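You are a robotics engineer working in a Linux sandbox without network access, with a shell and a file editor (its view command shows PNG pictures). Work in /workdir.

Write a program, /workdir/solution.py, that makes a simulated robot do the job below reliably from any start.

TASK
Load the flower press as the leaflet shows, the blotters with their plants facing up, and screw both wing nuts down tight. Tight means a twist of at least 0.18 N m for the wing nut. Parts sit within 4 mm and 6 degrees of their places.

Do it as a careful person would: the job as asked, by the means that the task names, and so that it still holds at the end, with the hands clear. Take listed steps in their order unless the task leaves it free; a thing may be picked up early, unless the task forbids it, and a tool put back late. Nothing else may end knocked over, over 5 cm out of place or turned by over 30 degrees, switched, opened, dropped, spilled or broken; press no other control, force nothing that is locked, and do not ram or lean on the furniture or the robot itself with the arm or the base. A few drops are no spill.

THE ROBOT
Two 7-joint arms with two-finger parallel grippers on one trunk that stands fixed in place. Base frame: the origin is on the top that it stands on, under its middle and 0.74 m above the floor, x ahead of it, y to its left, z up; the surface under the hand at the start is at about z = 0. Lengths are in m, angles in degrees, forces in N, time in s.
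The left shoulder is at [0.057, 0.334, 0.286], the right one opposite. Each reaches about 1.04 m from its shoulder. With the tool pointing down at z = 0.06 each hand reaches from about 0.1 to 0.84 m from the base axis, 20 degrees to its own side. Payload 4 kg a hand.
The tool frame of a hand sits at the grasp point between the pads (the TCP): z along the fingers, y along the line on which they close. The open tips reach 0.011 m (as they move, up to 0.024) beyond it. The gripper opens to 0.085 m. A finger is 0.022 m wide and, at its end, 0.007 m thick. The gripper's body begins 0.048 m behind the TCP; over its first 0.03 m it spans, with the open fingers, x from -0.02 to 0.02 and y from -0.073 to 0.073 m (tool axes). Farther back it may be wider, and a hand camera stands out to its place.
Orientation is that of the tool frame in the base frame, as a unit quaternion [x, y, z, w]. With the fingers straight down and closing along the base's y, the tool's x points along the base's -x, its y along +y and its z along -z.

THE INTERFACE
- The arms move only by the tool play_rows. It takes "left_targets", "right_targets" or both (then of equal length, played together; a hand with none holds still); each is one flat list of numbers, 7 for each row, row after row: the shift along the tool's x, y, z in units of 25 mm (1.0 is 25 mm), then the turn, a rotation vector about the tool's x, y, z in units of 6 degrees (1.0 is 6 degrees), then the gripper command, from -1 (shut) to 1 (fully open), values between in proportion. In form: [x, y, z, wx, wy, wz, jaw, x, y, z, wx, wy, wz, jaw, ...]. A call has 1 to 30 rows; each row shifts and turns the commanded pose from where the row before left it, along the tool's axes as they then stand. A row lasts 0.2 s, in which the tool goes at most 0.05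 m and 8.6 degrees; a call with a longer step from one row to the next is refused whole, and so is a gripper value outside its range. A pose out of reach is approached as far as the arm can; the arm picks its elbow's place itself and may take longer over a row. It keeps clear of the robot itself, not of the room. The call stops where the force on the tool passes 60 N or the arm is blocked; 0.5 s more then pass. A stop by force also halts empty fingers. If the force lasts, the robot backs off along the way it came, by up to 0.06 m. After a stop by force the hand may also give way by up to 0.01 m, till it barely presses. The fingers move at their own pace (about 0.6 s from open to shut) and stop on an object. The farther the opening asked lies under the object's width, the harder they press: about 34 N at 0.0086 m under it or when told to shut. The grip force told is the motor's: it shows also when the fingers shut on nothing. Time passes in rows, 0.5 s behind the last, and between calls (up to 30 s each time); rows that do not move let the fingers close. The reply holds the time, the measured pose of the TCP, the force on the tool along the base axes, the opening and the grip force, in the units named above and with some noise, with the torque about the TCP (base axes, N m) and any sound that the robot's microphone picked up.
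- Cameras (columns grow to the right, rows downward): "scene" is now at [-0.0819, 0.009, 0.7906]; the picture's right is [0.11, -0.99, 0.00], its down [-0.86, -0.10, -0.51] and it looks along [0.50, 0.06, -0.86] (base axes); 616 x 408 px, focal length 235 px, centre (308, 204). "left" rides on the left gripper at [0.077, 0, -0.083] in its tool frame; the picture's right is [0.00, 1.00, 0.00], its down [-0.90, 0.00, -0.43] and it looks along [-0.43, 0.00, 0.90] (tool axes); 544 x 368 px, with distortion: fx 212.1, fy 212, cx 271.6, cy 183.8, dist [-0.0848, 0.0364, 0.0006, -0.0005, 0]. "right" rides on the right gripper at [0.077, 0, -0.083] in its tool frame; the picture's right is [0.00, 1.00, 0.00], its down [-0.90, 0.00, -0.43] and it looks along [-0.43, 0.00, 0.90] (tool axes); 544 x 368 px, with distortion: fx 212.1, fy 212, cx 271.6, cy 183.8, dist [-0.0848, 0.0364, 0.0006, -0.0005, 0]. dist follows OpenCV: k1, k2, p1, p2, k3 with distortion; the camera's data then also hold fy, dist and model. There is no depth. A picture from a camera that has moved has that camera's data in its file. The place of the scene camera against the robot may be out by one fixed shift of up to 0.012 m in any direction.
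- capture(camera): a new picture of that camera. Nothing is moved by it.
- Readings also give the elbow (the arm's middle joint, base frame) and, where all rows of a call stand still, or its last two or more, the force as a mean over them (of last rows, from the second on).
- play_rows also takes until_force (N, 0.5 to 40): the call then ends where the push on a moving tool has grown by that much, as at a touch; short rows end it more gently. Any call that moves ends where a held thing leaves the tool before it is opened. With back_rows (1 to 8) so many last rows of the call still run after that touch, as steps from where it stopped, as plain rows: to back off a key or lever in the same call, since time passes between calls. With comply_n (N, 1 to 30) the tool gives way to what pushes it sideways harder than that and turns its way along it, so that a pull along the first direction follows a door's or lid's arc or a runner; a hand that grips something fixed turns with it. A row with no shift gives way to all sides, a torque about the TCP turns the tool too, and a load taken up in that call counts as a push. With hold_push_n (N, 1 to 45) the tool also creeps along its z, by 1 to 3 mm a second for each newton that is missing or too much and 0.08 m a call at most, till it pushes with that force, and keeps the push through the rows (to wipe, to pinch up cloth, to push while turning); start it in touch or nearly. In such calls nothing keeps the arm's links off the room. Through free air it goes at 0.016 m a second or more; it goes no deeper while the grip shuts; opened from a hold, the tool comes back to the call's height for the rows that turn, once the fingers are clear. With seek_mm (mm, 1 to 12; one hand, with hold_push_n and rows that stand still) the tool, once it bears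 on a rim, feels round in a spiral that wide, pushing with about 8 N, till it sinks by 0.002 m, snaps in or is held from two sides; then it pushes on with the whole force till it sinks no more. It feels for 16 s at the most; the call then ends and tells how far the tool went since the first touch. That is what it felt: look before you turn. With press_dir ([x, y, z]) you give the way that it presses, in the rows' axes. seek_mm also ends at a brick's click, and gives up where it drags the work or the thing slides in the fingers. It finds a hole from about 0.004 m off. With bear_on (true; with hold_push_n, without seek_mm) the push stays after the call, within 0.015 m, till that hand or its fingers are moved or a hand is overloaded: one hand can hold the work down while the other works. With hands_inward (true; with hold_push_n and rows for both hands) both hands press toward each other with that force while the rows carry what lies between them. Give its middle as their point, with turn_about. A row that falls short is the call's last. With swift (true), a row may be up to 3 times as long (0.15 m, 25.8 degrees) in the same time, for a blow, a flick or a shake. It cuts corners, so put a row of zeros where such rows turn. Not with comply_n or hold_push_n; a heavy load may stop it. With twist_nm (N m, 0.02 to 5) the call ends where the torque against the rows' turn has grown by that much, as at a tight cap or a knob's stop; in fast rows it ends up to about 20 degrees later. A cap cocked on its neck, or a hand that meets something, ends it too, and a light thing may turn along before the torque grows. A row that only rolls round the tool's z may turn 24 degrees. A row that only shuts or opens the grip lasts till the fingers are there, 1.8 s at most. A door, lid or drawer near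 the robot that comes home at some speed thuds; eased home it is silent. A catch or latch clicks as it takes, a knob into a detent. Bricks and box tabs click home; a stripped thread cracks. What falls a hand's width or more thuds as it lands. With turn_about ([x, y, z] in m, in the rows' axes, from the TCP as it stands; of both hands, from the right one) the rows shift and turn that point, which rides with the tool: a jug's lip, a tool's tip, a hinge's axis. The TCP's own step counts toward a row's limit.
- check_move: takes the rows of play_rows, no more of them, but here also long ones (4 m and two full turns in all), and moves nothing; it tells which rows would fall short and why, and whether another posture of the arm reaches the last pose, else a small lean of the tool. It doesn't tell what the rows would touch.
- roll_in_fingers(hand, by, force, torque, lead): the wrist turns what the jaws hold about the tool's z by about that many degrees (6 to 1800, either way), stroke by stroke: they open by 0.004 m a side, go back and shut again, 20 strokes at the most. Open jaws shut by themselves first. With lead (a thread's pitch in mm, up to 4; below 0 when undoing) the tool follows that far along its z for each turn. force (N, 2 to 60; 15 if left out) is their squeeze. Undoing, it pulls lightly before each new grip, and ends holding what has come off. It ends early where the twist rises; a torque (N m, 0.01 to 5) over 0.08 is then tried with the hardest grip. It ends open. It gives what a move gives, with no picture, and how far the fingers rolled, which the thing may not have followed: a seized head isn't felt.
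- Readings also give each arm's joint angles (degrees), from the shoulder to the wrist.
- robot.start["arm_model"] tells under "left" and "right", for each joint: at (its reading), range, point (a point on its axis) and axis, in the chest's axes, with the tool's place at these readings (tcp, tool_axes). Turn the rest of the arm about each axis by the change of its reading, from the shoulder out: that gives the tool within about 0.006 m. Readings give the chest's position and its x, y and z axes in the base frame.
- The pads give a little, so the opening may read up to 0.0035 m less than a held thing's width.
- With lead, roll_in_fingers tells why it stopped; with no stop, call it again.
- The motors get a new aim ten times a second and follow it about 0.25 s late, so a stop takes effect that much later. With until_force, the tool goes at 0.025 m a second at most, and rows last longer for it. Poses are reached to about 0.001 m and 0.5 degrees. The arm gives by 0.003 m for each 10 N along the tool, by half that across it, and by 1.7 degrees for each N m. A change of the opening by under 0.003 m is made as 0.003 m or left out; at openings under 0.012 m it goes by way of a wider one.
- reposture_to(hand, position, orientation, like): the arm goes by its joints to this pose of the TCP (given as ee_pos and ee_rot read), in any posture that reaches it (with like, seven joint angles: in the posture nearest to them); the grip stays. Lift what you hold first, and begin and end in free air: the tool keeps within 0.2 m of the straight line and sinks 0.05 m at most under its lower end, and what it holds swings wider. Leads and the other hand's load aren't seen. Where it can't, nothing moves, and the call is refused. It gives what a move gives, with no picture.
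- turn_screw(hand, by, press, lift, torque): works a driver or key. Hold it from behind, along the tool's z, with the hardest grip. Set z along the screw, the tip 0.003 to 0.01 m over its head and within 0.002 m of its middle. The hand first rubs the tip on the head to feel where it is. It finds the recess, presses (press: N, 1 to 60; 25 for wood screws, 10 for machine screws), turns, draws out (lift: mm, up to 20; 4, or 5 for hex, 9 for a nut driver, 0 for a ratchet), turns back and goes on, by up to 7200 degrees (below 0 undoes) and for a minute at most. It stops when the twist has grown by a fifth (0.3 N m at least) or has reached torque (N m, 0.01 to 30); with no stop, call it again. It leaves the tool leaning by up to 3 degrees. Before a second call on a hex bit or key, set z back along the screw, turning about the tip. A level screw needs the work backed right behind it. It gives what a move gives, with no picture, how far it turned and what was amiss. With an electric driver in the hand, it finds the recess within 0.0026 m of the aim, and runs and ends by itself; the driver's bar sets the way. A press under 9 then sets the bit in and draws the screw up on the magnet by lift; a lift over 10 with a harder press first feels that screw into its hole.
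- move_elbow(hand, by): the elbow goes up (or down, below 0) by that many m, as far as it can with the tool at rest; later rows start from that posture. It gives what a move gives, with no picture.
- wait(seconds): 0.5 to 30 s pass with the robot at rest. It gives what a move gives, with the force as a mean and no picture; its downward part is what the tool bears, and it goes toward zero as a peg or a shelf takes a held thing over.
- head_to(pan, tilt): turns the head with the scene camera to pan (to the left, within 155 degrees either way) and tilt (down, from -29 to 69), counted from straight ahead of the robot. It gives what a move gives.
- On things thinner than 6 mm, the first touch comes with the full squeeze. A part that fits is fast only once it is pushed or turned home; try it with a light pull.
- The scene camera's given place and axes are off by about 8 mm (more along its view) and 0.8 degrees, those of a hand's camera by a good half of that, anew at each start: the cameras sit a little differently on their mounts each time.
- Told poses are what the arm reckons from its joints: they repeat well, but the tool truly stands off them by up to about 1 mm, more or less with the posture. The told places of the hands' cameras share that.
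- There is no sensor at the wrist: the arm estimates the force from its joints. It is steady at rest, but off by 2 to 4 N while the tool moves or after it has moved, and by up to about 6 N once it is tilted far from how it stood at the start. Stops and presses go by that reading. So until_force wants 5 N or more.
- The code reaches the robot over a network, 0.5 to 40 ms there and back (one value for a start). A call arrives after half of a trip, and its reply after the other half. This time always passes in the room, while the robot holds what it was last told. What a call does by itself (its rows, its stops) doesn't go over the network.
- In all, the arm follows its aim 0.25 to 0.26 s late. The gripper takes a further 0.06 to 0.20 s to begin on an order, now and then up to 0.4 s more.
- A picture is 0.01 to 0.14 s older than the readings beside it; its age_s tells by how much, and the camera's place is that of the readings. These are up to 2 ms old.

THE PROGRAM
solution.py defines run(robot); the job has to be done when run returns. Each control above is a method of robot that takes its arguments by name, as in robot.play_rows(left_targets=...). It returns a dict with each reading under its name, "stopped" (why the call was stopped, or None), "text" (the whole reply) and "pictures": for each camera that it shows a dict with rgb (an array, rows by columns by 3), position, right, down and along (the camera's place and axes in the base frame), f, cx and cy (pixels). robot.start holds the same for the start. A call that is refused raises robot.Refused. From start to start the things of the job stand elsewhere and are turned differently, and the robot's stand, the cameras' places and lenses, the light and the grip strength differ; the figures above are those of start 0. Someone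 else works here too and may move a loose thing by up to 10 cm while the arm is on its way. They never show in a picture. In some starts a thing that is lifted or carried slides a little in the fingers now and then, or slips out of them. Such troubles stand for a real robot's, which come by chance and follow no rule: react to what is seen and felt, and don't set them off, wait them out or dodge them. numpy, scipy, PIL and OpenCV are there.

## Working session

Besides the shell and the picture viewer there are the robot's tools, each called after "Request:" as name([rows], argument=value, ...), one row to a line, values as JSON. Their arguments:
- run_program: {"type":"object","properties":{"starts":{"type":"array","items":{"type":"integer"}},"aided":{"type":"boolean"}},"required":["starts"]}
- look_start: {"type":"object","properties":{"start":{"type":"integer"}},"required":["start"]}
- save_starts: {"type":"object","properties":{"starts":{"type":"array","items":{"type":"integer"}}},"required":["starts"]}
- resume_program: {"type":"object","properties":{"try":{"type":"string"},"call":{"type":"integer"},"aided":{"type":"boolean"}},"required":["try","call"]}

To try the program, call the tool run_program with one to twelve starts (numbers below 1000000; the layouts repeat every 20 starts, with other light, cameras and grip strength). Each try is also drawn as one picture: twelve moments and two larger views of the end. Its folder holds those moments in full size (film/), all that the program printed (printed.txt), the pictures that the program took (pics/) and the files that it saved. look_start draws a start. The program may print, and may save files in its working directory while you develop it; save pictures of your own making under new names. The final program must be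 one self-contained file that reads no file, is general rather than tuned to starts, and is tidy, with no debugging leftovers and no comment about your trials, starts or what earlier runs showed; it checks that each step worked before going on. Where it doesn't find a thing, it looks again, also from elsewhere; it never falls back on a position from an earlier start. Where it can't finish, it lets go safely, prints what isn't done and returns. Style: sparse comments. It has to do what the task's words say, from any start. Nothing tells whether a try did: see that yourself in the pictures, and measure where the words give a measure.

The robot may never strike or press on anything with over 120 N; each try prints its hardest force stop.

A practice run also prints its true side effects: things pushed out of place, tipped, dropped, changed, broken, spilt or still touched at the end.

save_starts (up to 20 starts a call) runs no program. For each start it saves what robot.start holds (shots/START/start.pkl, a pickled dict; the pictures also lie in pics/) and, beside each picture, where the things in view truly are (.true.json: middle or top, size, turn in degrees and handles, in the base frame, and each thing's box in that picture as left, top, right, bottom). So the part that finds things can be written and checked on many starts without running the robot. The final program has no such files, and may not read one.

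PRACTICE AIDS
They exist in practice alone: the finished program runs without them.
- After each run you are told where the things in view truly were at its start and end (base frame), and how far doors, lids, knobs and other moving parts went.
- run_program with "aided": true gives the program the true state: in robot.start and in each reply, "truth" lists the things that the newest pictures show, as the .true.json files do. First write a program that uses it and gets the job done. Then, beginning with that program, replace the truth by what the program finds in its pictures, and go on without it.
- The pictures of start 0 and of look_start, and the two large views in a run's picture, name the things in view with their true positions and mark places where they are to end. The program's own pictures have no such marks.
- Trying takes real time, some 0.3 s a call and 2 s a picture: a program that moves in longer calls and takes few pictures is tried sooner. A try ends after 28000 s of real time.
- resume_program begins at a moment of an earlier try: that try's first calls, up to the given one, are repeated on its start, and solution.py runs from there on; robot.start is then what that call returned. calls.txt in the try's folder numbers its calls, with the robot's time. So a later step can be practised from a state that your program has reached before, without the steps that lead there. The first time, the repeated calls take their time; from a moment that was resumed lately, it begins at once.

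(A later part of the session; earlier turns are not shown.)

```bash
cd /workdir; sed -n 700,1300p solution.py
```

```text
            room += min(min(map(self.reach_margin, poses)) + 0.002, 0)
            if room > best_room:
                best, best_room = poses, room
            if room >= enough:
                break
        return best

    def can_reach(self, *goals):
        poses = self.route(goals[0])
        poses = poses[::-(len(poses) // 24 + 1)][::-1] + list(goals[1:])
        return 'fall short' not in self.robot.check_move(**self.rows(poses))['text']

    def raise_elbow(self):
        """The arm's small errors repeat when it always works in the same posture."""
        self.state = self.robot.move_elbow(hand=self.side, by=0.3)

    def travel(self, goal):
        if self.parked:
            self.play(self.route(self.high_over(goal)))
        if not self.play(self.route(goal)):
            if self.state['stopped']:
                raise Setback(self.state['stopped'])
            self.raise_elbow()
            if not self.play(self.route(goal)):
                raise Setback('the arm does not get there')
        self.raise_elbow()
        if np.linalg.norm(place(self.pose) - place(goal)) > 0.002:
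            self.aim = self.pose
            self.line(goal)

    def overlook(self, azimuth, radius):
        """A pose above everything on the table."""
        out = self.shoulder + apply(turn(z=azimuth), (radius, 0, 0))
        return pointing_down((*out[:2], self.PARK_HEIGHT), azimuth)

    def high_over(self, tool):
        out = place(tool) - self.shoulder
        radius, roll = np.clip(np.hypot(*out[:2]), 0.2, 0.6), np.clip(self.roll(tool), -150, 150)
        return self.overlook(bearing(out), radius) @ turn(z=-roll)

    def park(self):
        if self.parked:
            return
        home = self.overlook(85 * self.outward, 0.36)
        self.travel(self.high_over(self.aim))
        self.travel(home)
        if self.read('joint angles')[0] > 0:
            self.unwind(shift(z=0.1) @ home)
        self.parked = True

    def unwind(self, pose):
        """Bring a shoulder that works backwards round to the plain posture."""
        self.line(pose)
        with suppress(self.robot.Refused):
            self.state = self.robot.reposture_to(
                hand=self.side, position=place(pose).tolist(), like=[-85, 10, 0, 85, 0, 85, 0],
                orientation=Rotation.from_matrix(pose[:3, :3]).as_quat().tolist())
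            self.aim = self.pose

    def lower(self, goal):
        """Come down gently. False where something is in the way."""
        return self.line(goal, 0.005, until_force=12) and self.pose[2, 3] - goal[2, 3] < 0.002

    def look(self):
        self.rest()
        picture = self.robot.capture(camera=self.side)['pictures'][self.side]
        # The camera's told place strays from the tool's, so it is reckoned from the tool.
        position = self.read('ee_pos') - camera_pose(picture)[:3, :3] @ self.from_camera
        view = View({**picture, 'position': position}, self.mount, self.table_colour, self.pose)
        self.table_colour = view.table_colour
        return view



# ---------------------------------------------------------------- holds

@dataclass
class Hold:
    tool: np.ndarray  # in the thing's frame
    width: float
    wide: float  # the opening with which the fingers go round the thing
    tight: float  # the opening asked for to grip it
    spare: float  # by which the fingers may stay short and still grip
    cost: float

    def holds_at(self, gap):
        return max((self.width + self.tight) / 2, self.width - 0.0035) < gap < self.width + 0.002


LEANS = (0, 10, -10, 20, -20, 30, -30, 40, -40)


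def by_tips(point, yaw, lean, width):
    """A tool pose with the lowest corner of the fingertips at the height of this point."""
    rise = 0.011 * abs(np.sin(np.radians(lean)))
    return shift(z=rise) @ pointing_down(point, yaw, lean) @ shift(z=-tip_reach(width))


def sheet_holds(kind, pose, floor):
    """Holds by the long edges: between the rails of a rest, or beyond them where the middle is crowded."""
    width, depth = 2 * SHEET_HALF[1], min(THICKNESS[kind] + 0.0045, 0.011)
    squeeze = 0.0045 if kind == 'top board' else 0.003
    for along, yaw, lean in product((0, 12, -12, 24, -24, 40, -40, 72, -72), (0, 180), LEANS):
        tool = by_tips((along / 1000, 0, -depth), yaw, lean, width)
        lowest = min(apply(pose @ tool, fingertips(gap))[:, 2].min() for gap in (width, width + 0.006))
        lift = max(floor + 0.0003 - lowest, 0)
        firm = lift == 0 and tilt_of(pose) < 3
        yield Hold(shift(z=lift) @ tool, width, width + 0.006, width - squeeze, max(0.005 - lift, 0.002),
                   abs(lean) / 15 + min((along / 30) ** 2, 4) * (1 if firm else 4))


def nut_holds():
    """Holds by the hub, or else across the wings."""
    for yaw, lean in product((0, 180, 90, 270), LEANS):
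        back = apply(turn(z=yaw), (0.008 * lean / 40, 0, 0))
        if yaw % 180 == 0:
            tool = by_tips(back + (0, 0, 0.003), yaw, lean, HUB_WIDTH)
            yield Hold(tool, HUB_WIDTH, 0.024, 0.0, 0.0025, abs(lean) / 15)
        else:
            tool = by_tips(back + (0, 0, 0.006), yaw, lean, WING_SPAN)
            yield Hold(tool, WING_SPAN, WING_SPAN + 0.008, WING_SPAN - 0.007, 0.004, abs(lean) / 15 + 3)


def fallen_nut_holds():
    """Holds across the wings, with the lower corners of the fingertips."""
    wings = apply(ON_ITS_SIDE, (0, 0, 0.0138))[1]
    for side, lean in product((-1, 1), (-20, 0, 20, 30, 45, 55)):
        ahead = np.sign(lean) * (0.011 * np.cos(np.radians(lean)) - 0.003 * (1 - abs(lean) / 45))
        tool = inverse(ON_ITS_SIDE) @ by_tips((0, wings + ahead, 0.0002), side * 90, side * lean, WING_SPAN)
        yield Hold(tool, WING_SPAN, WING_SPAN + 0.008, WING_SPAN - 0.006, 0.002, abs(lean) / 30)


def holds(kind, pose, floor):
    if kind in THICKNESS:
        return sheet_holds(kind, pose, floor)
    return fallen_nut_holds() if has_fallen(pose) else nut_holds()


def has_fallen(pose):
    return tilt_of(pose) > 90


def corners(kind):
    if kind in THICKNESS:
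        return np.vstack([box(x, SHEET_HALF[1], -THICKNESS[kind], 0) for x in (0.04, SHEET_HALF[0])])
    return box(WING_SPAN / 2, 0.009, 0, 0.018)


def feel_round(step):
    """Offsets to try one after the other: none, then on a ring."""
    return [shift()] + [shift(*apply(turn(z=angle), (step, 0, 0))) for angle in (0, 180, 60, 240, 120, 300)]


# ---------------------------------------------------------------- the job

@dataclass
class Carry:
    """A thing in a hand: where it sits in the tool's frame, where it was taken and where it is to go."""
    arm: Arm
    kind: str
    hold: Hold
    seat: np.ndarray
    source: np.ndarray
    target: np.ndarray


class Job:
    def __init__(self, robot):
        self.robot, self.room = robot, Room()
        self.arms = [Arm(robot, side, self.room) for side in ('left', 'right')]
        self.views = []
        self.head_mount = np.eye(4)
        self.level = FRAME_TOP
        self.carry = None
        self.wings = {}  # the bearing of each nut that is on its bolt
        self.astray = None  # where a thing was left that is not in its place
        self.spoiled = []  # carries that failed in this step
        self.setbacks = 0

    def use(self, arm):
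        for other in self.arms:
            if other is not arm:
                other.park()

    def overviews(self):
        """New pictures of the table, first from the head and then from the hands."""
        self.use(None)
        for pan in (0, 30):
            self.robot.head_to(pan=pan, tilt=60)
            self.views.append(View(self.robot.capture(camera='scene')['pictures']['scene'], self.head_mount))
            yield self.views[-1]
        middle = shift(0.4) if self.room.press is None else self.room.press
        for arm in sorted(self.arms, key=lambda arm: apart(shift(*arm.shoulder), middle)):
            for swing, radius in ((0, 0.4), (35, 0.45), (-35, 0.45), (0, 0.58), (-65, 0.35)):
                pose = arm.overlook(min(bearing(place(middle) - arm.shoulder) + swing, 100), radius)
                if arm.strain([pose], OPEN) < 1:
                    self.use(arm)
                    arm.travel(pose)
                    self.views.append(arm.look())
                    yield self.views[-1]

    def find_press(self):
        for view in self.overviews():
            for press in view.scan(SHAPES['press'], shift(0.3), 0.8, 0.65)[:1]:
                self.room.press, self.room.leaflet = press, leaflet_behind(view, press)
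                if self.room.leaflet is not None or self.setbacks:
                    for arm in self.arms:
                        self.calibrate(arm)
                if self.workers():
                    if view.tool is None:
                        error = shift(*place(self.room.press) - place(press))
                        view.mount = self.head_mount = inverse(view.told) @ error @ view.told
                    return
        raise Setback('the press and its leaflet are not to be seen')

    def calibrate(self, arm):
        """Find the press and the true mount of the hand's camera together, from four sides."""
        middle, poses = place(self.room.press), []
        for roll, aside, height in ((-120, 0.05, 0.13), (-40, -0.05, 0.16), (40, 0.05, 0.16), (120, -0.05, 0.13)):
            above = pointing_down((*middle[:2], height), bearing(middle - arm.shoulder) + roll)
            poses += [pose for pose in (above @ shift(y=y) for y in (aside, -aside, 0))
                      if arm.strain([pose], OPEN) < 2.5][:1]
        if len(poses) < 3:
            return
        self.use(arm)
        views, arm.opening = [], 0
        for pose in poses:
            if arm.can_reach(pose):
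                arm.travel(pose)
                views.append(arm.look())
        if len(views) < 3:
            return
        guess, = views[0].scan(SHAPES['press'], self.room.press, 0.09)[:1] or [self.room.press]
        press, agreement = fit(views, SHAPES['press'], guess, LEVEL, (20, 10, 5, 3, 2), (8, 8, 8, 0.7, 0.7, 0.7))
        if agreement > 0.7:
            arm.mount, arm.press = views[0].mount, press
            aside = shift(y=np.median([view.finger_middle() for view in views]))
            arm.middle, arm.aim = arm.middle @ aside, arm.aim @ aside
            if self.room.leaflet is not None:
                leaflet = shift(*place(press) - middle) @ self.room.leaflet
                self.room.leaflet = fit(views, SHAPES['leaflet'], leaflet, (3, 5, 0, 0, 0, 1), (8, 4))[0]
            self.room.press = press

    def workers(self):
        return [arm for arm in self.arms if arm.press is not None]

    def landings(self, pose, view):
        """Poses over bare table for a fallen nut: nearly upright, or else lying where it can be stood up."""
        spots = [shift(*place(pose)[:2], 0.001) @ offset for offset in feel_round(0.06) + feel_round(0.12)[1:]]
        bare = [spot for spot in spots[1:] if view.share('table', apply(spot, square_grid(0.03, 0.005))) > 0.9]
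        grounds = [spot @ turn(z=yaw) for spot in bare[:5] or spots[:1] for yaw in range(0, 360, 30)]
        *_, flattest = fallen_nut_holds()
        lying = [ground @ ON_ITS_SIDE for ground in grounds
                 if any(arm.strain([ground @ ON_ITS_SIDE @ flattest.tool], OPEN) < 4 for arm in self.workers())]
        return [ground @ shift(z=0.005) @ turn(x=32) for ground in grounds] + lying

    def choose(self, kind, pose, targets, view):
        """The easiest way for one arm to take a thing from this pose to one of its targets in the press."""
        if has_fallen(pose):
            targets = inverse(self.room.press) @ self.landings(pose, view)
        options = []
        for hold in holds(kind, pose, self.level if apart(pose, self.room.press) < 0.02 else 0):
            grasp = pose @ hold.tool
            cost = hold.cost + 3 * sum(apart(grasp, other.source) < 0.008 for other in self.spoiled)
            if view is not None:
                cost += 6 * view.clutter(apply(grasp, fingertips(hold.wide)))
                cost += 14 * view.clutter(apply(grasp, finger_backs(hold.wide)))
            for arm in self.workers():
                taking = cost + 0.5 * arm.parked - 0.5 * arm.is_over(grasp)
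                taking += 0.6 * sum(other.arm is arm for other in self.spoiled)
                taking += arm.strain([grasp, shift(z=0.09) @ grasp], hold.wide)
                for target in targets if taking < np.inf else ():
                    giving = arm.press @ target @ hold.tool
                    total = taking + 8 * has_fallen(target) + arm.strain([giving, shift(z=0.07) @ giving], hold.wide)
                    options.append((total, Carry(arm, kind, hold, inverse(hold.tool), grasp, arm.press @ target)))
        for total, carry in sorted(options, key=lambda option: option[0])[:60]:
            ends = carry.source, carry.target @ carry.hold.tool
            if total < np.inf:
                self.use(carry.arm)
                if all(carry.arm.can_reach(shift(z=0.07) @ end, end) for end in ends):
                    return carry
        raise Setback(f'the {kind} is out of reach')

    def take(self, kind, pose, targets):
        """Lift the thing that lies about here, following it if it is moved. False if it is not there."""
        view, agreement = None, 0
        for count in range(10):
            carry = self.choose(kind, pose, targets, view)
            arm, above = carry.arm, shift(z=0.09 if kind in THICKNESS else 0.045) @ carry.source
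            if agreement > 0.75 - 0.03 * count and (arm.is_over(carry.source) or count > 3):
                if not self.grasp(carry, pose):
                    self.spoiled.append(carry)
                    arm.rise(0.03)
                elif has_fallen(pose):
                    self.set_down()
                    pose = shift(*place(carry.target))
                    above = pointing_down(place(pose) + (0, 0, 0.08), swing_and_yaw(arm.aim)[1])
                else:
                    return True
            arm.opening = OPEN
            arm.travel(above)
            view = arm.look()
            found, agreement = locate(view, kind, pose)
            if found is None:
                arm.travel(arm.high_over(above))
                found, _ = locate(arm.look(), kind, pose)
            if found is None:
                self.spoiled.append(carry)
                break
            pose = found
        return False

    def grasp(self, carry, pose):
        """Close the fingers on the thing and lift it, provided that it still lies in this pose."""
        arm, kind, hold = carry.arm, carry.kind, carry.hold
        if not arm.is_over(carry.source):
            arm.travel(shift(z=0.06) @ carry.source)
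        arm.opening = hold.wide
        arm.settle(shift(z=0.025) @ carry.source)
        now, agreement = fit([arm.look()], SHAPES[kind], pose, LEVEL, (3, 3, 2))
        if agreement < 0.5 or apart(now, pose) > 0.002:
            return False
        if not arm.lower(carry.source):
            if np.linalg.norm(place(arm.pose) - place(carry.source)) > hold.spare:
                return False
            arm.line(shift(z=0.0005) @ arm.pose)
        arm.grip(hold.tight)
        if not hold.holds_at(arm.gap) or arm.read('gripper_force') < 3.5:
            arm.grip(min(max(hold.wide, arm.gap + 0.006), OPEN))
            return False
        carry.seat = inverse(arm.pose) @ pose
        carry.seat[1, 3] = 0
        self.carry, arm.load = carry, apply(carry.seat, corners(kind))
        arm.rise(0.03, 0.006)
        self.check_hold()
        return True

    def set_down(self):
        carry, arm = self.carry, self.carry.arm
        tool = carry.target @ inverse(carry.seat)
        tool = shift(z=max(0.001 - apply(tool, fingertips(WING_SPAN))[:, 2].min(), 0)) @ tool
        arm.travel(shift(z=0.03) @ tool)
        arm.lower(tool)
        self.let_go()

    def disregard_fixtures(self, view):
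        """Blank the leaflet's drawings and the nuts that are on their bolts."""
        if self.room.leaflet is not None:
            view.blank(apply(self.room.leaflet, STAND))
        for side in self.wings:
            view.blank(apply(self.room.press, disc(0.025, [0.04, 0.07], side * BOLT_X)))

    def sightings(self, kind):
        """Places where a thing of this kind may lie, beginning where the last one went astray."""
        if self.astray is not None:
            yield self.astray
        for view in chain(self.views[::-1], self.overviews()):
            self.disregard_fixtures(view)
            for spot in view.scan(SHAPES[kind], self.room.press, 0.55):
                if kind in THICKNESS:
                    pose = spot @ shift(z=REST_TOP + THICKNESS[kind])
                else:
                    pose = spot @ turn(z=bearing(place(self.room.press) - place(spot)))
                for seen in self.views:
                    seen.blank(apply(pose, corners(kind) + np.sign(corners(kind)) * (0.015, 0.015, 0)))
                yield pose

    def fetch(self, kind, targets):
        for pose in self.sightings(kind):
            try:
                if self.take(kind, pose, targets):
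                    self.astray = None
                    return self.carry
            except Setback:
                self.back_off()
        raise Setback(f'no {kind} is to be seen within reach')

    def let_go(self):
        arm = self.carry.arm
        arm.grip(self.carry.hold.wide + 0.005)
        self.carry, arm.load = None, np.empty((0, 3))
        arm.rise(0.06, 0.012)

    def back_off(self):
        """Put back whatever is held and free the hands."""
        if self.carry is not None:
            arm = self.carry.arm
            arm.rest()
            with suppress(Setback):
                self.check_hold()
                arm.travel(shift(z=0.05) @ self.carry.source)
                arm.lower(shift(z=0.001) @ self.carry.source)
                self.spoiled.append(self.carry)
            last, height = arm.pose @ self.carry.seat, STACK_TOP * (self.carry.kind in THICKNESS)
            self.astray = shift(*place(last)[:2], height) @ turn(z=bearing(last[:, 0]))
            self.let_go()
        for arm in self.arms:
            if arm.pose[2, 3] < arm.TRAVEL_HEIGHT:
                arm.grip(min(max(arm.opening, arm.gap + 0.008), OPEN))
                arm.rise(0.06)
            arm.opening = OPEN

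    def check_hold(self):
        if not self.carry.hold.holds_at(self.carry.arm.gap):
            raise Setback(f'the {self.carry.kind} slipped out of the fingers')

    def reseat(self):
        """Look how the sheet now sits in the fingers."""
        carry = self.carry
        view, shape = carry.arm.look(), SHAPES[carry.kind]
        self.check_hold()
        before = view.tool @ carry.seat
        fits = [fit([view], shape, before, GRIPPED, (3, 2))]
        if fits[0][1] < 0.8:
            for along, pitch, reaches in product(range(-15, 16, 3), (-6, -2, 2, 6), ((3, 2), (12, 6, 3, 2))):
                fits.append(fit([view], shape, before @ turn(y=pitch) @ shift(along / 1000), GRIPPED, reaches))
        pose, agreement = best_of(fits)
        carry.seat = inverse(view.tool) @ pose
        if agreement < 0.55 or (np.abs(rotation_of(carry.hold.tool @ carry.seat)) > (4, 14, 2.5)).any():
            raise Setback(f'the {carry.kind} sits badly in the fingers')

    def sits_still(self):
        view = self.carry.arm.look()
        self.check_hold()
        return shows(view, self.carry.kind, view.tool @ self.carry.seat, GRIPPED, 0.0015, 0.0045)

    def thread_sheet(self):
        """Bring the held sheet down over both bolts until the fingertips are just clear of the stack."""
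        carry, arm = self.carry, self.carry.arm

        def at(underside):
            lift = underside + THICKNESS[carry.kind] - carry.target[2, 3]
            return shift(z=lift) @ carry.target @ offset @ inverse(carry.seat)

        for count, offset in enumerate([shift(), *feel_round(0.0015)]):
            arm.rise(max(0.11 - (arm.aim @ carry.seat)[2, 3], 0.02), 0.015)
            self.reseat()
            arm.travel(at(BOLT_TOP + 0.015))
            if not (count or self.sits_still()):
                continue
            arm.settle(at(BOLT_TOP + 0.004))
            self.check_hold()
            if arm.lower(at(BOLT_TOP - 0.009)) and self.sits_still():
                tips = apply(arm.aim, fingertips(carry.hold.width))[:, 2].min()
                arm.lower(shift(z=self.level + 0.001 - min(tips, BOLT_TOP - 0.009)) @ arm.aim)
                return
            arm.rise(0.02, 0.005)
        raise Setback(f'the {carry.kind} does not go onto the bolts')

    def looks_at_press(self):
        """Views of the press from above, from up to two sides, each with the press as that arm reckons it."""
        options = []
        for arm, flip in product(self.workers(), (0, 180)):
            pose = pointing_down((*place(arm.press)[:2], 0.13), bearing(arm.press[:, 0]) + flip)
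            way = np.linalg.norm(rotation_of(inverse(arm.aim) @ pose)) / 60
            options.append((arm.strain([pose], OPEN) + 5 * arm.parked + way, arm, pose))
        options.sort(key=lambda option: option[0])
        for _, arm, pose in options[:2 if options[1][0] < np.inf else 1]:
            self.use(arm)
            arm.opening = OPEN
            arm.travel(pose)
            yield arm.look(), arm.press

    def on_top(self, kind):
        height = self.level + THICKNESS[kind]
        return any(shows_threaded(view, kind, press, height) for view, press in self.looks_at_press())

    def lay(self, kind):
        if not (self.setbacks and self.on_top(kind)):
            self.fetch(kind, [shift(z=self.level + THICKNESS[kind]) @ turn(z=flip) for flip in (0, 180)])
            self.thread_sheet()
            self.let_go()
            if not self.on_top(kind):
                self.astray = self.room.press @ shift(z=STACK_TOP)
                raise Setback(f'the {kind} does not lie in its place')
        self.level += THICKNESS[kind]

    def start_nut(self, side):
        """Set a nut onto a bolt; where it catches, it sinks until the threads meet."""
        targets = [shift(side * BOLT_X, 0, THREAD_START) @ turn(z=yaw) for yaw in range(0, 360, 30)]
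        carry = self.fetch('wing nut', targets)
        arm = carry.arm
        arm.travel(shift(z=0.045) @ carry.target @ inverse(carry.seat))
        # A nut that misses at first may have slid in the fingers, so it is gripped anew before feeling round.
        for offset in feel_round(0.0015) if self.setbacks else [shift()]:
            home = carry.target @ offset @ inverse(carry.seat)
            arm.settle(shift(z=BOLT_TOP - THREAD_START + 0.004) @ home, 0.0003)
            self.check_hold()
            arm.lower(shift(z=-0.0005) @ home)
            if (arm.pose @ carry.seat)[2, 3] < (BOLT_TOP + THREAD_START) / 2:
                self.wings[side] = bearing(carry.target[:, 0])
                self.let_go()
                return
            arm.rise(0.006, 0.006)
        raise Setback('the wing nut does not go onto the bolt')

    def nut_height(self, arm, side):
        """Look how high the nut's foot stands on its bolt."""
        view = arm.look()
        due = shift(*apply(arm.press, (side * BOLT_X, 0, (self.level + THREAD_START) / 2))) @ turn(z=self.wings[side])
        pose, agreement = fit([view], SHAPES['wing nut'], due, THREADED, (3, 3, 2))
        if agreement < 0.6 and view.share('brass yellow', apply(due, disc(HUB_WIDTH / 2, [0.002, 0.01]))) < 0.3:
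            del self.wings[side]
            raise Setback('the wing nut is not on its bolt')
        return pose[2, 3]

    def tighten(self, side):
        """Turn a nut in half turns until its wings twist back and pry at the softly closed fingers."""
        def at(arm, roll):
            spot = apply(arm.press, (side * BOLT_X, 0, foot + 0.0035 + tip_reach(HUB_WIDTH)))
            return pointing_down(spot, bearing(spot - arm.shoulder) + roll)

        def swing(first, last, **limits):
            rolls = np.linspace(first, last, int(abs(last - first) / 7.6) + 2)[1:]
            arm.play([at(arm, roll) for roll in rolls], **limits)
            arm.rest()
            return arm.roll(arm.aim)

        def tight():
            return arm.gap > HUB_WIDTH + 0.0035 or (pried() and arm.read('gripper_force') > 19)

        def pried():
            return arm.gap > HUB_WIDTH + 0.0007

        foot, done = THREAD_START, False
        arm = min(self.workers(), key=lambda arm: 0.5 * arm.parked
                  + arm.strain([at(arm, roll) for roll in (-90, 0, 90)], ROUND_WINGS))
        roll = wrap(self.wings[side] - bearing(at(arm, 20)[:, 0]), 180) + 20
        self.use(arm)
        arm.opening = ROUND_WINGS
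        arm.travel(shift(z=0.05) @ at(arm, roll))
        foot = np.clip(self.nut_height(arm, side) + 0.003, self.level, THREAD_START)
        arm.settle(shift(z=0.025) @ at(arm, roll))
        if not arm.lower(at(arm, roll)):
            raise Setback('something is in the way of the fingers at the wing nut')
        for _ in range(40):
            arm.grip(HUB_WIDTH - 0.003)
            roll = swing(roll, -70, twist_nm=0.6)
            for _ in range(8):
                if pried() and not tight():
                    roll = swing(roll, roll - 7, twist_nm=0.6)
            self.wings[side], done = bearing(arm.pose[:, 0]) + 28, tight()
            if done:
                break
            if roll < -60:
                arm.grip(ROUND_WINGS)
                foot = max(foot - PITCH / 2, self.level)
                roll = swing(roll, roll + 195)
        arm.grip(ROUND_WINGS)
        arm.rise(0.05)
        if self.nut_height(arm, side) > self.level + 0.003 or not done:
            raise Setback('the wing nut is not down tight')

    def spot_nut_on_press(self):
        """A nut that slipped may have landed on a bolt or on the top board."""
        view, press = next(self.looks_at_press())
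        self.disregard_fixtures(view)
        for spot in view.scan(NUT_ON_BOARD, press, SHEET_HALF[0] - 0.003, 0.35)[:1]:
            along, across, _ = place(inverse(press) @ spot)
            side = 1 if along > 0 else -1
            due = press @ shift(side * BOLT_X, 0, THREAD_START)
            pose, agreement = best_of(fit([view], SHAPES['wing nut'], due @ turn(z=yaw), THREADED, (6, 4, 2))
                                      for yaw in range(0, 180, 30))
            if apart(spot, due) < 0.007 and agreement > 0.45:
                self.wings[side] = bearing(pose[:, 0])
            elif abs(across) < SHEET_HALF[1]:
                self.astray = shift(z=STACK_TOP) @ spot

    def screw(self, side):
        if self.setbacks and side not in self.wings:
            self.spot_nut_on_press()
        if side not in self.wings:
            self.start_nut(side)
        self.tighten(side)

    def attempt(self, step, *what):
        self.spoiled, self.astray = [], None
        for self.setbacks in range(6):
            try:
                return step(*what)
            except (Setback, self.robot.Refused) as setback:
                print(f'Setback: {setback}')
                self.back_off()
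        raise Setback('giving up')


def run(robot):
    job = Job(robot)
    steps = [('find the press', job.find_press)]
    steps += [(f'lay the {kind} (layer {number})', job.lay, kind) for number, kind in enumerate(LAYERS, 1)]
    steps += [(f'screw down the {name} wing nut', job.screw, side) for name, side in (('first', -1), ('second', 1))]
    try:
        while steps:
            job.attempt(*steps[0][1:])
            steps.pop(0)
    except (Setback, robot.Refused):
        print('Not done: ' + '; '.join(name for name, *_ in steps))
    else:
        print('The press is loaded and both wing nuts are tight.')
    with suppress(Setback, robot.Refused):
        job.use(None)
```

View /workdir/runs/036_start1006/film.png

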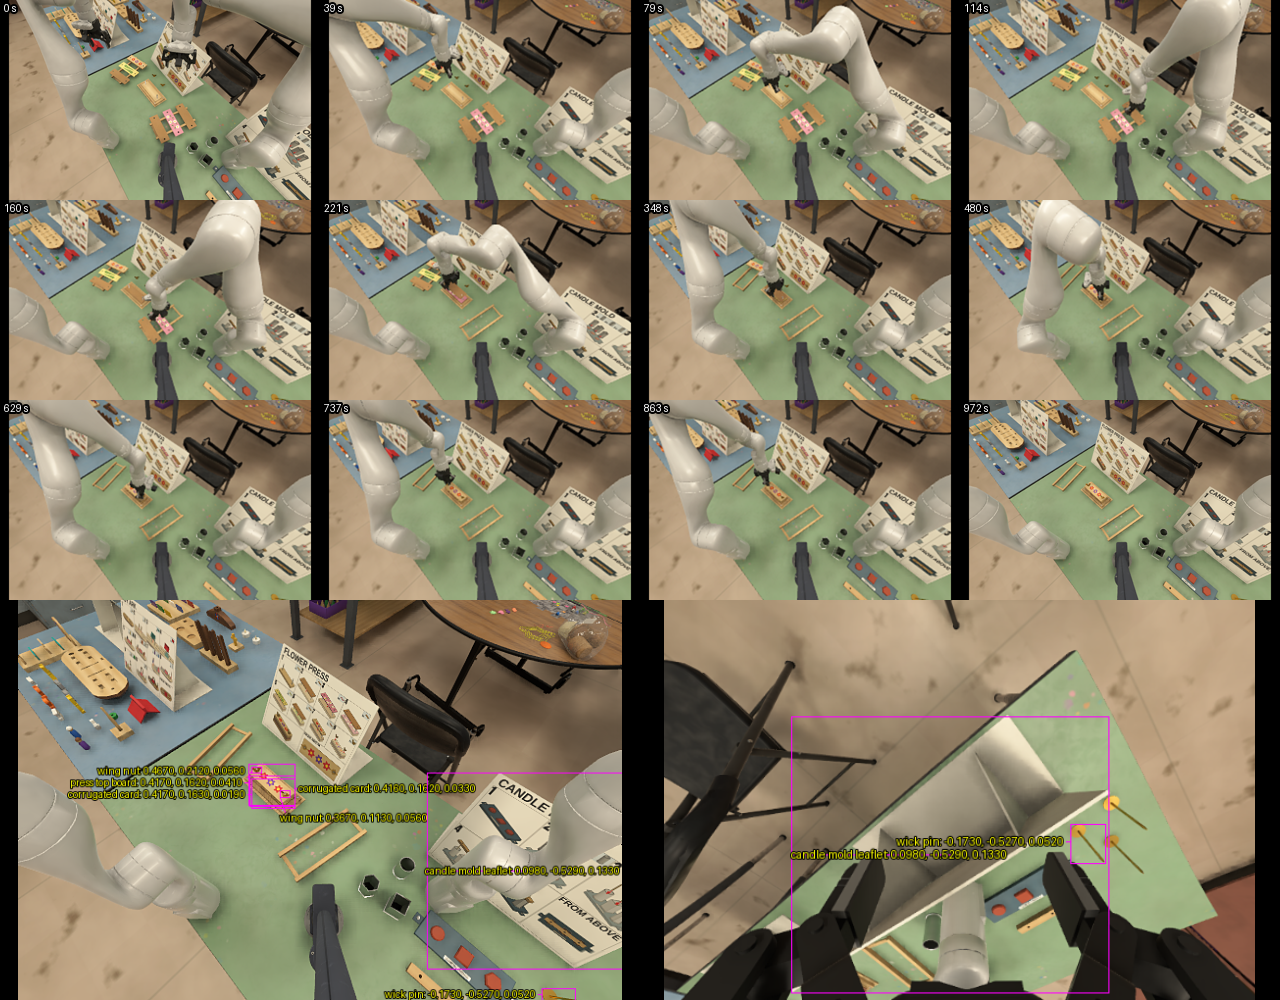

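View /workdir/runs/036_start1007/film.png

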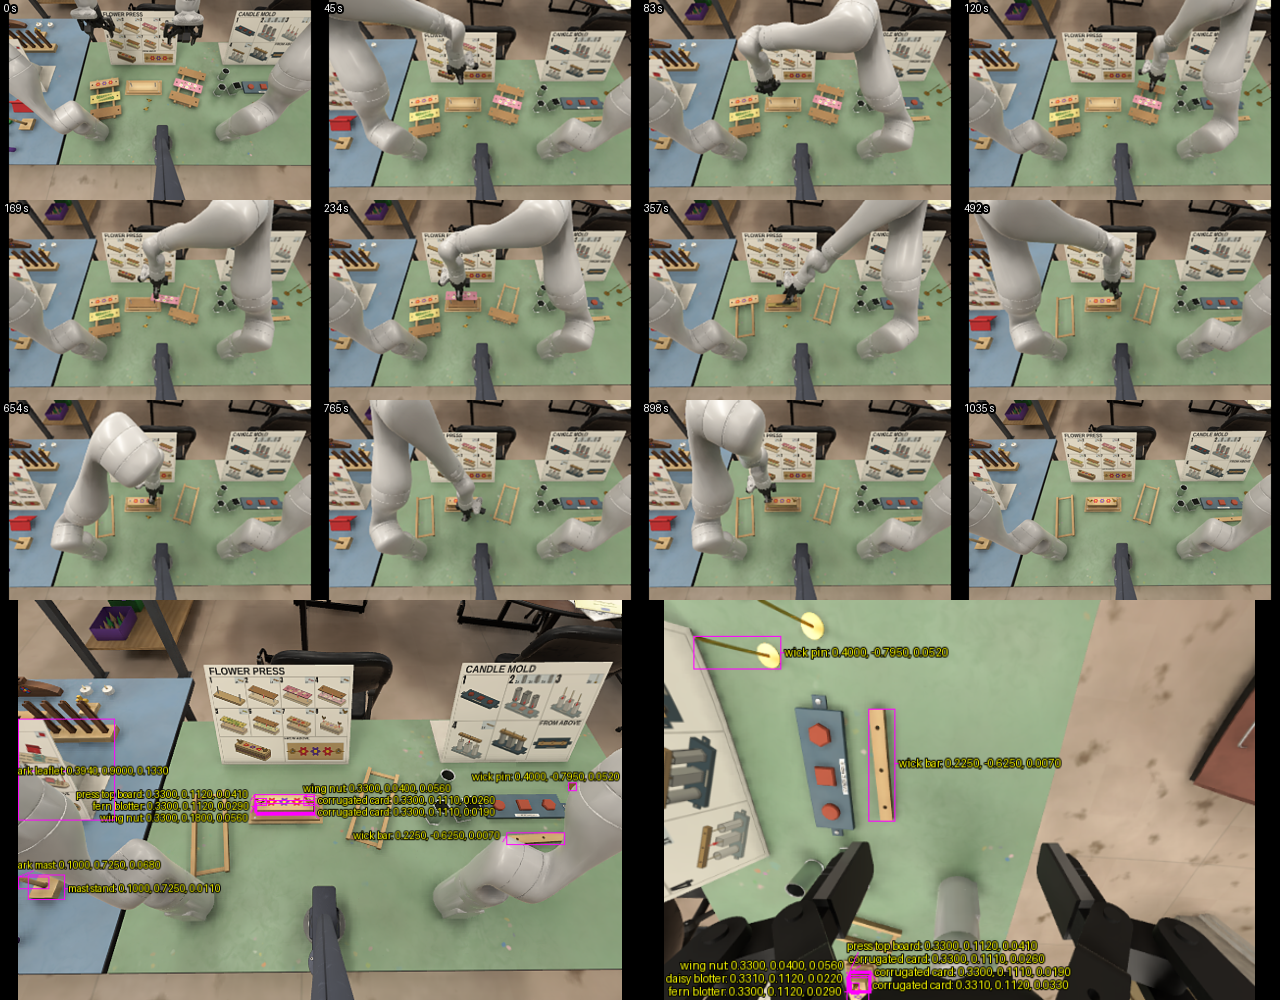

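View /workdir/runs/036_start1009/film.png

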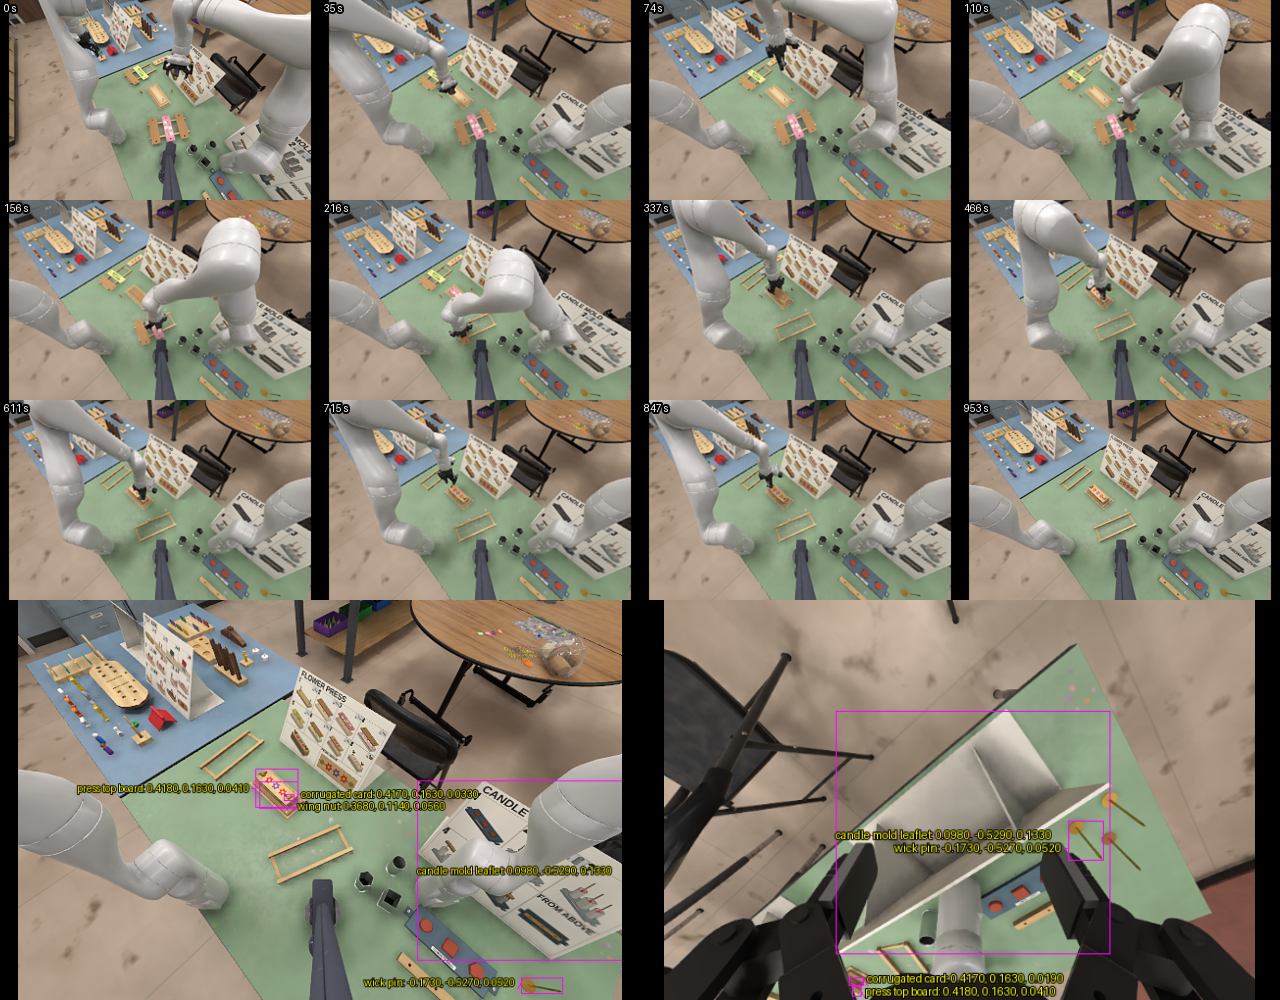

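```bash
cd /workdir; grep -n -i "left the tool\|stopped\|thud" runs/036_start1007/calls.txt | head; sed -n 1,12p runs/036_start1007/calls.txt; ls runs/036_start1007/pics | head -80 | tr '\n' ' '
```

```text
1 1.9 s play_rows
2 4.2 s move_elbow
3 10.8 s play_rows
4 12.3 s play_rows
5 13.2 s move_elbow
6 14.1 s play_rows
7 14.9 s move_elbow
8 21.6 s play_rows
9 23.9 s play_rows
10 24.8 s move_elbow
11 25.9 s head_to
12 25.9 s capture
000_left.json 000_left.png 000_right.json 000_right.png 000_scene.json 000_scene.png 014_scene.json 014_scene.png 023_left.json 023_left.png 028_left.json 028_left.png 034_left.json 034_left.png 040_left.json 040_left.png 056_right.json 056_right.png 062_right.json 062_right.png 068_right.json 068_right.png 074_right.json 074_right.png 081_right.json 081_right.png 096_right.json 096_right.png 103_right.json 103_right.png 108_right.json 108_right.png 114_right.json 114_right.png 122_right.json 122_right.png 129_right.json 129_right.png 140_right.json 140_right.png 147_right.json 147_right.png 156_right.json 156_right.png 161_right.json 161_right.png 168_right.json 168_right.png 174_right.json 174_right.png 192_right.json 192_right.png 198_right.json 198_right.png 203_right.json 203_right.png 212_right.json 212_right.png 217_right.json 217_right.png 225_right.json 225_right.png 233_right.json 233_right.png 239_right.json 239_right.png 250_right.json 250_right.png 256_right.json 256_right.png 261_right.json 261_right.png 267_right.json 267_right.png 275_right.json 275_right.png 281_right.json 281_right.png 288_right.json 288_right.png 
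```

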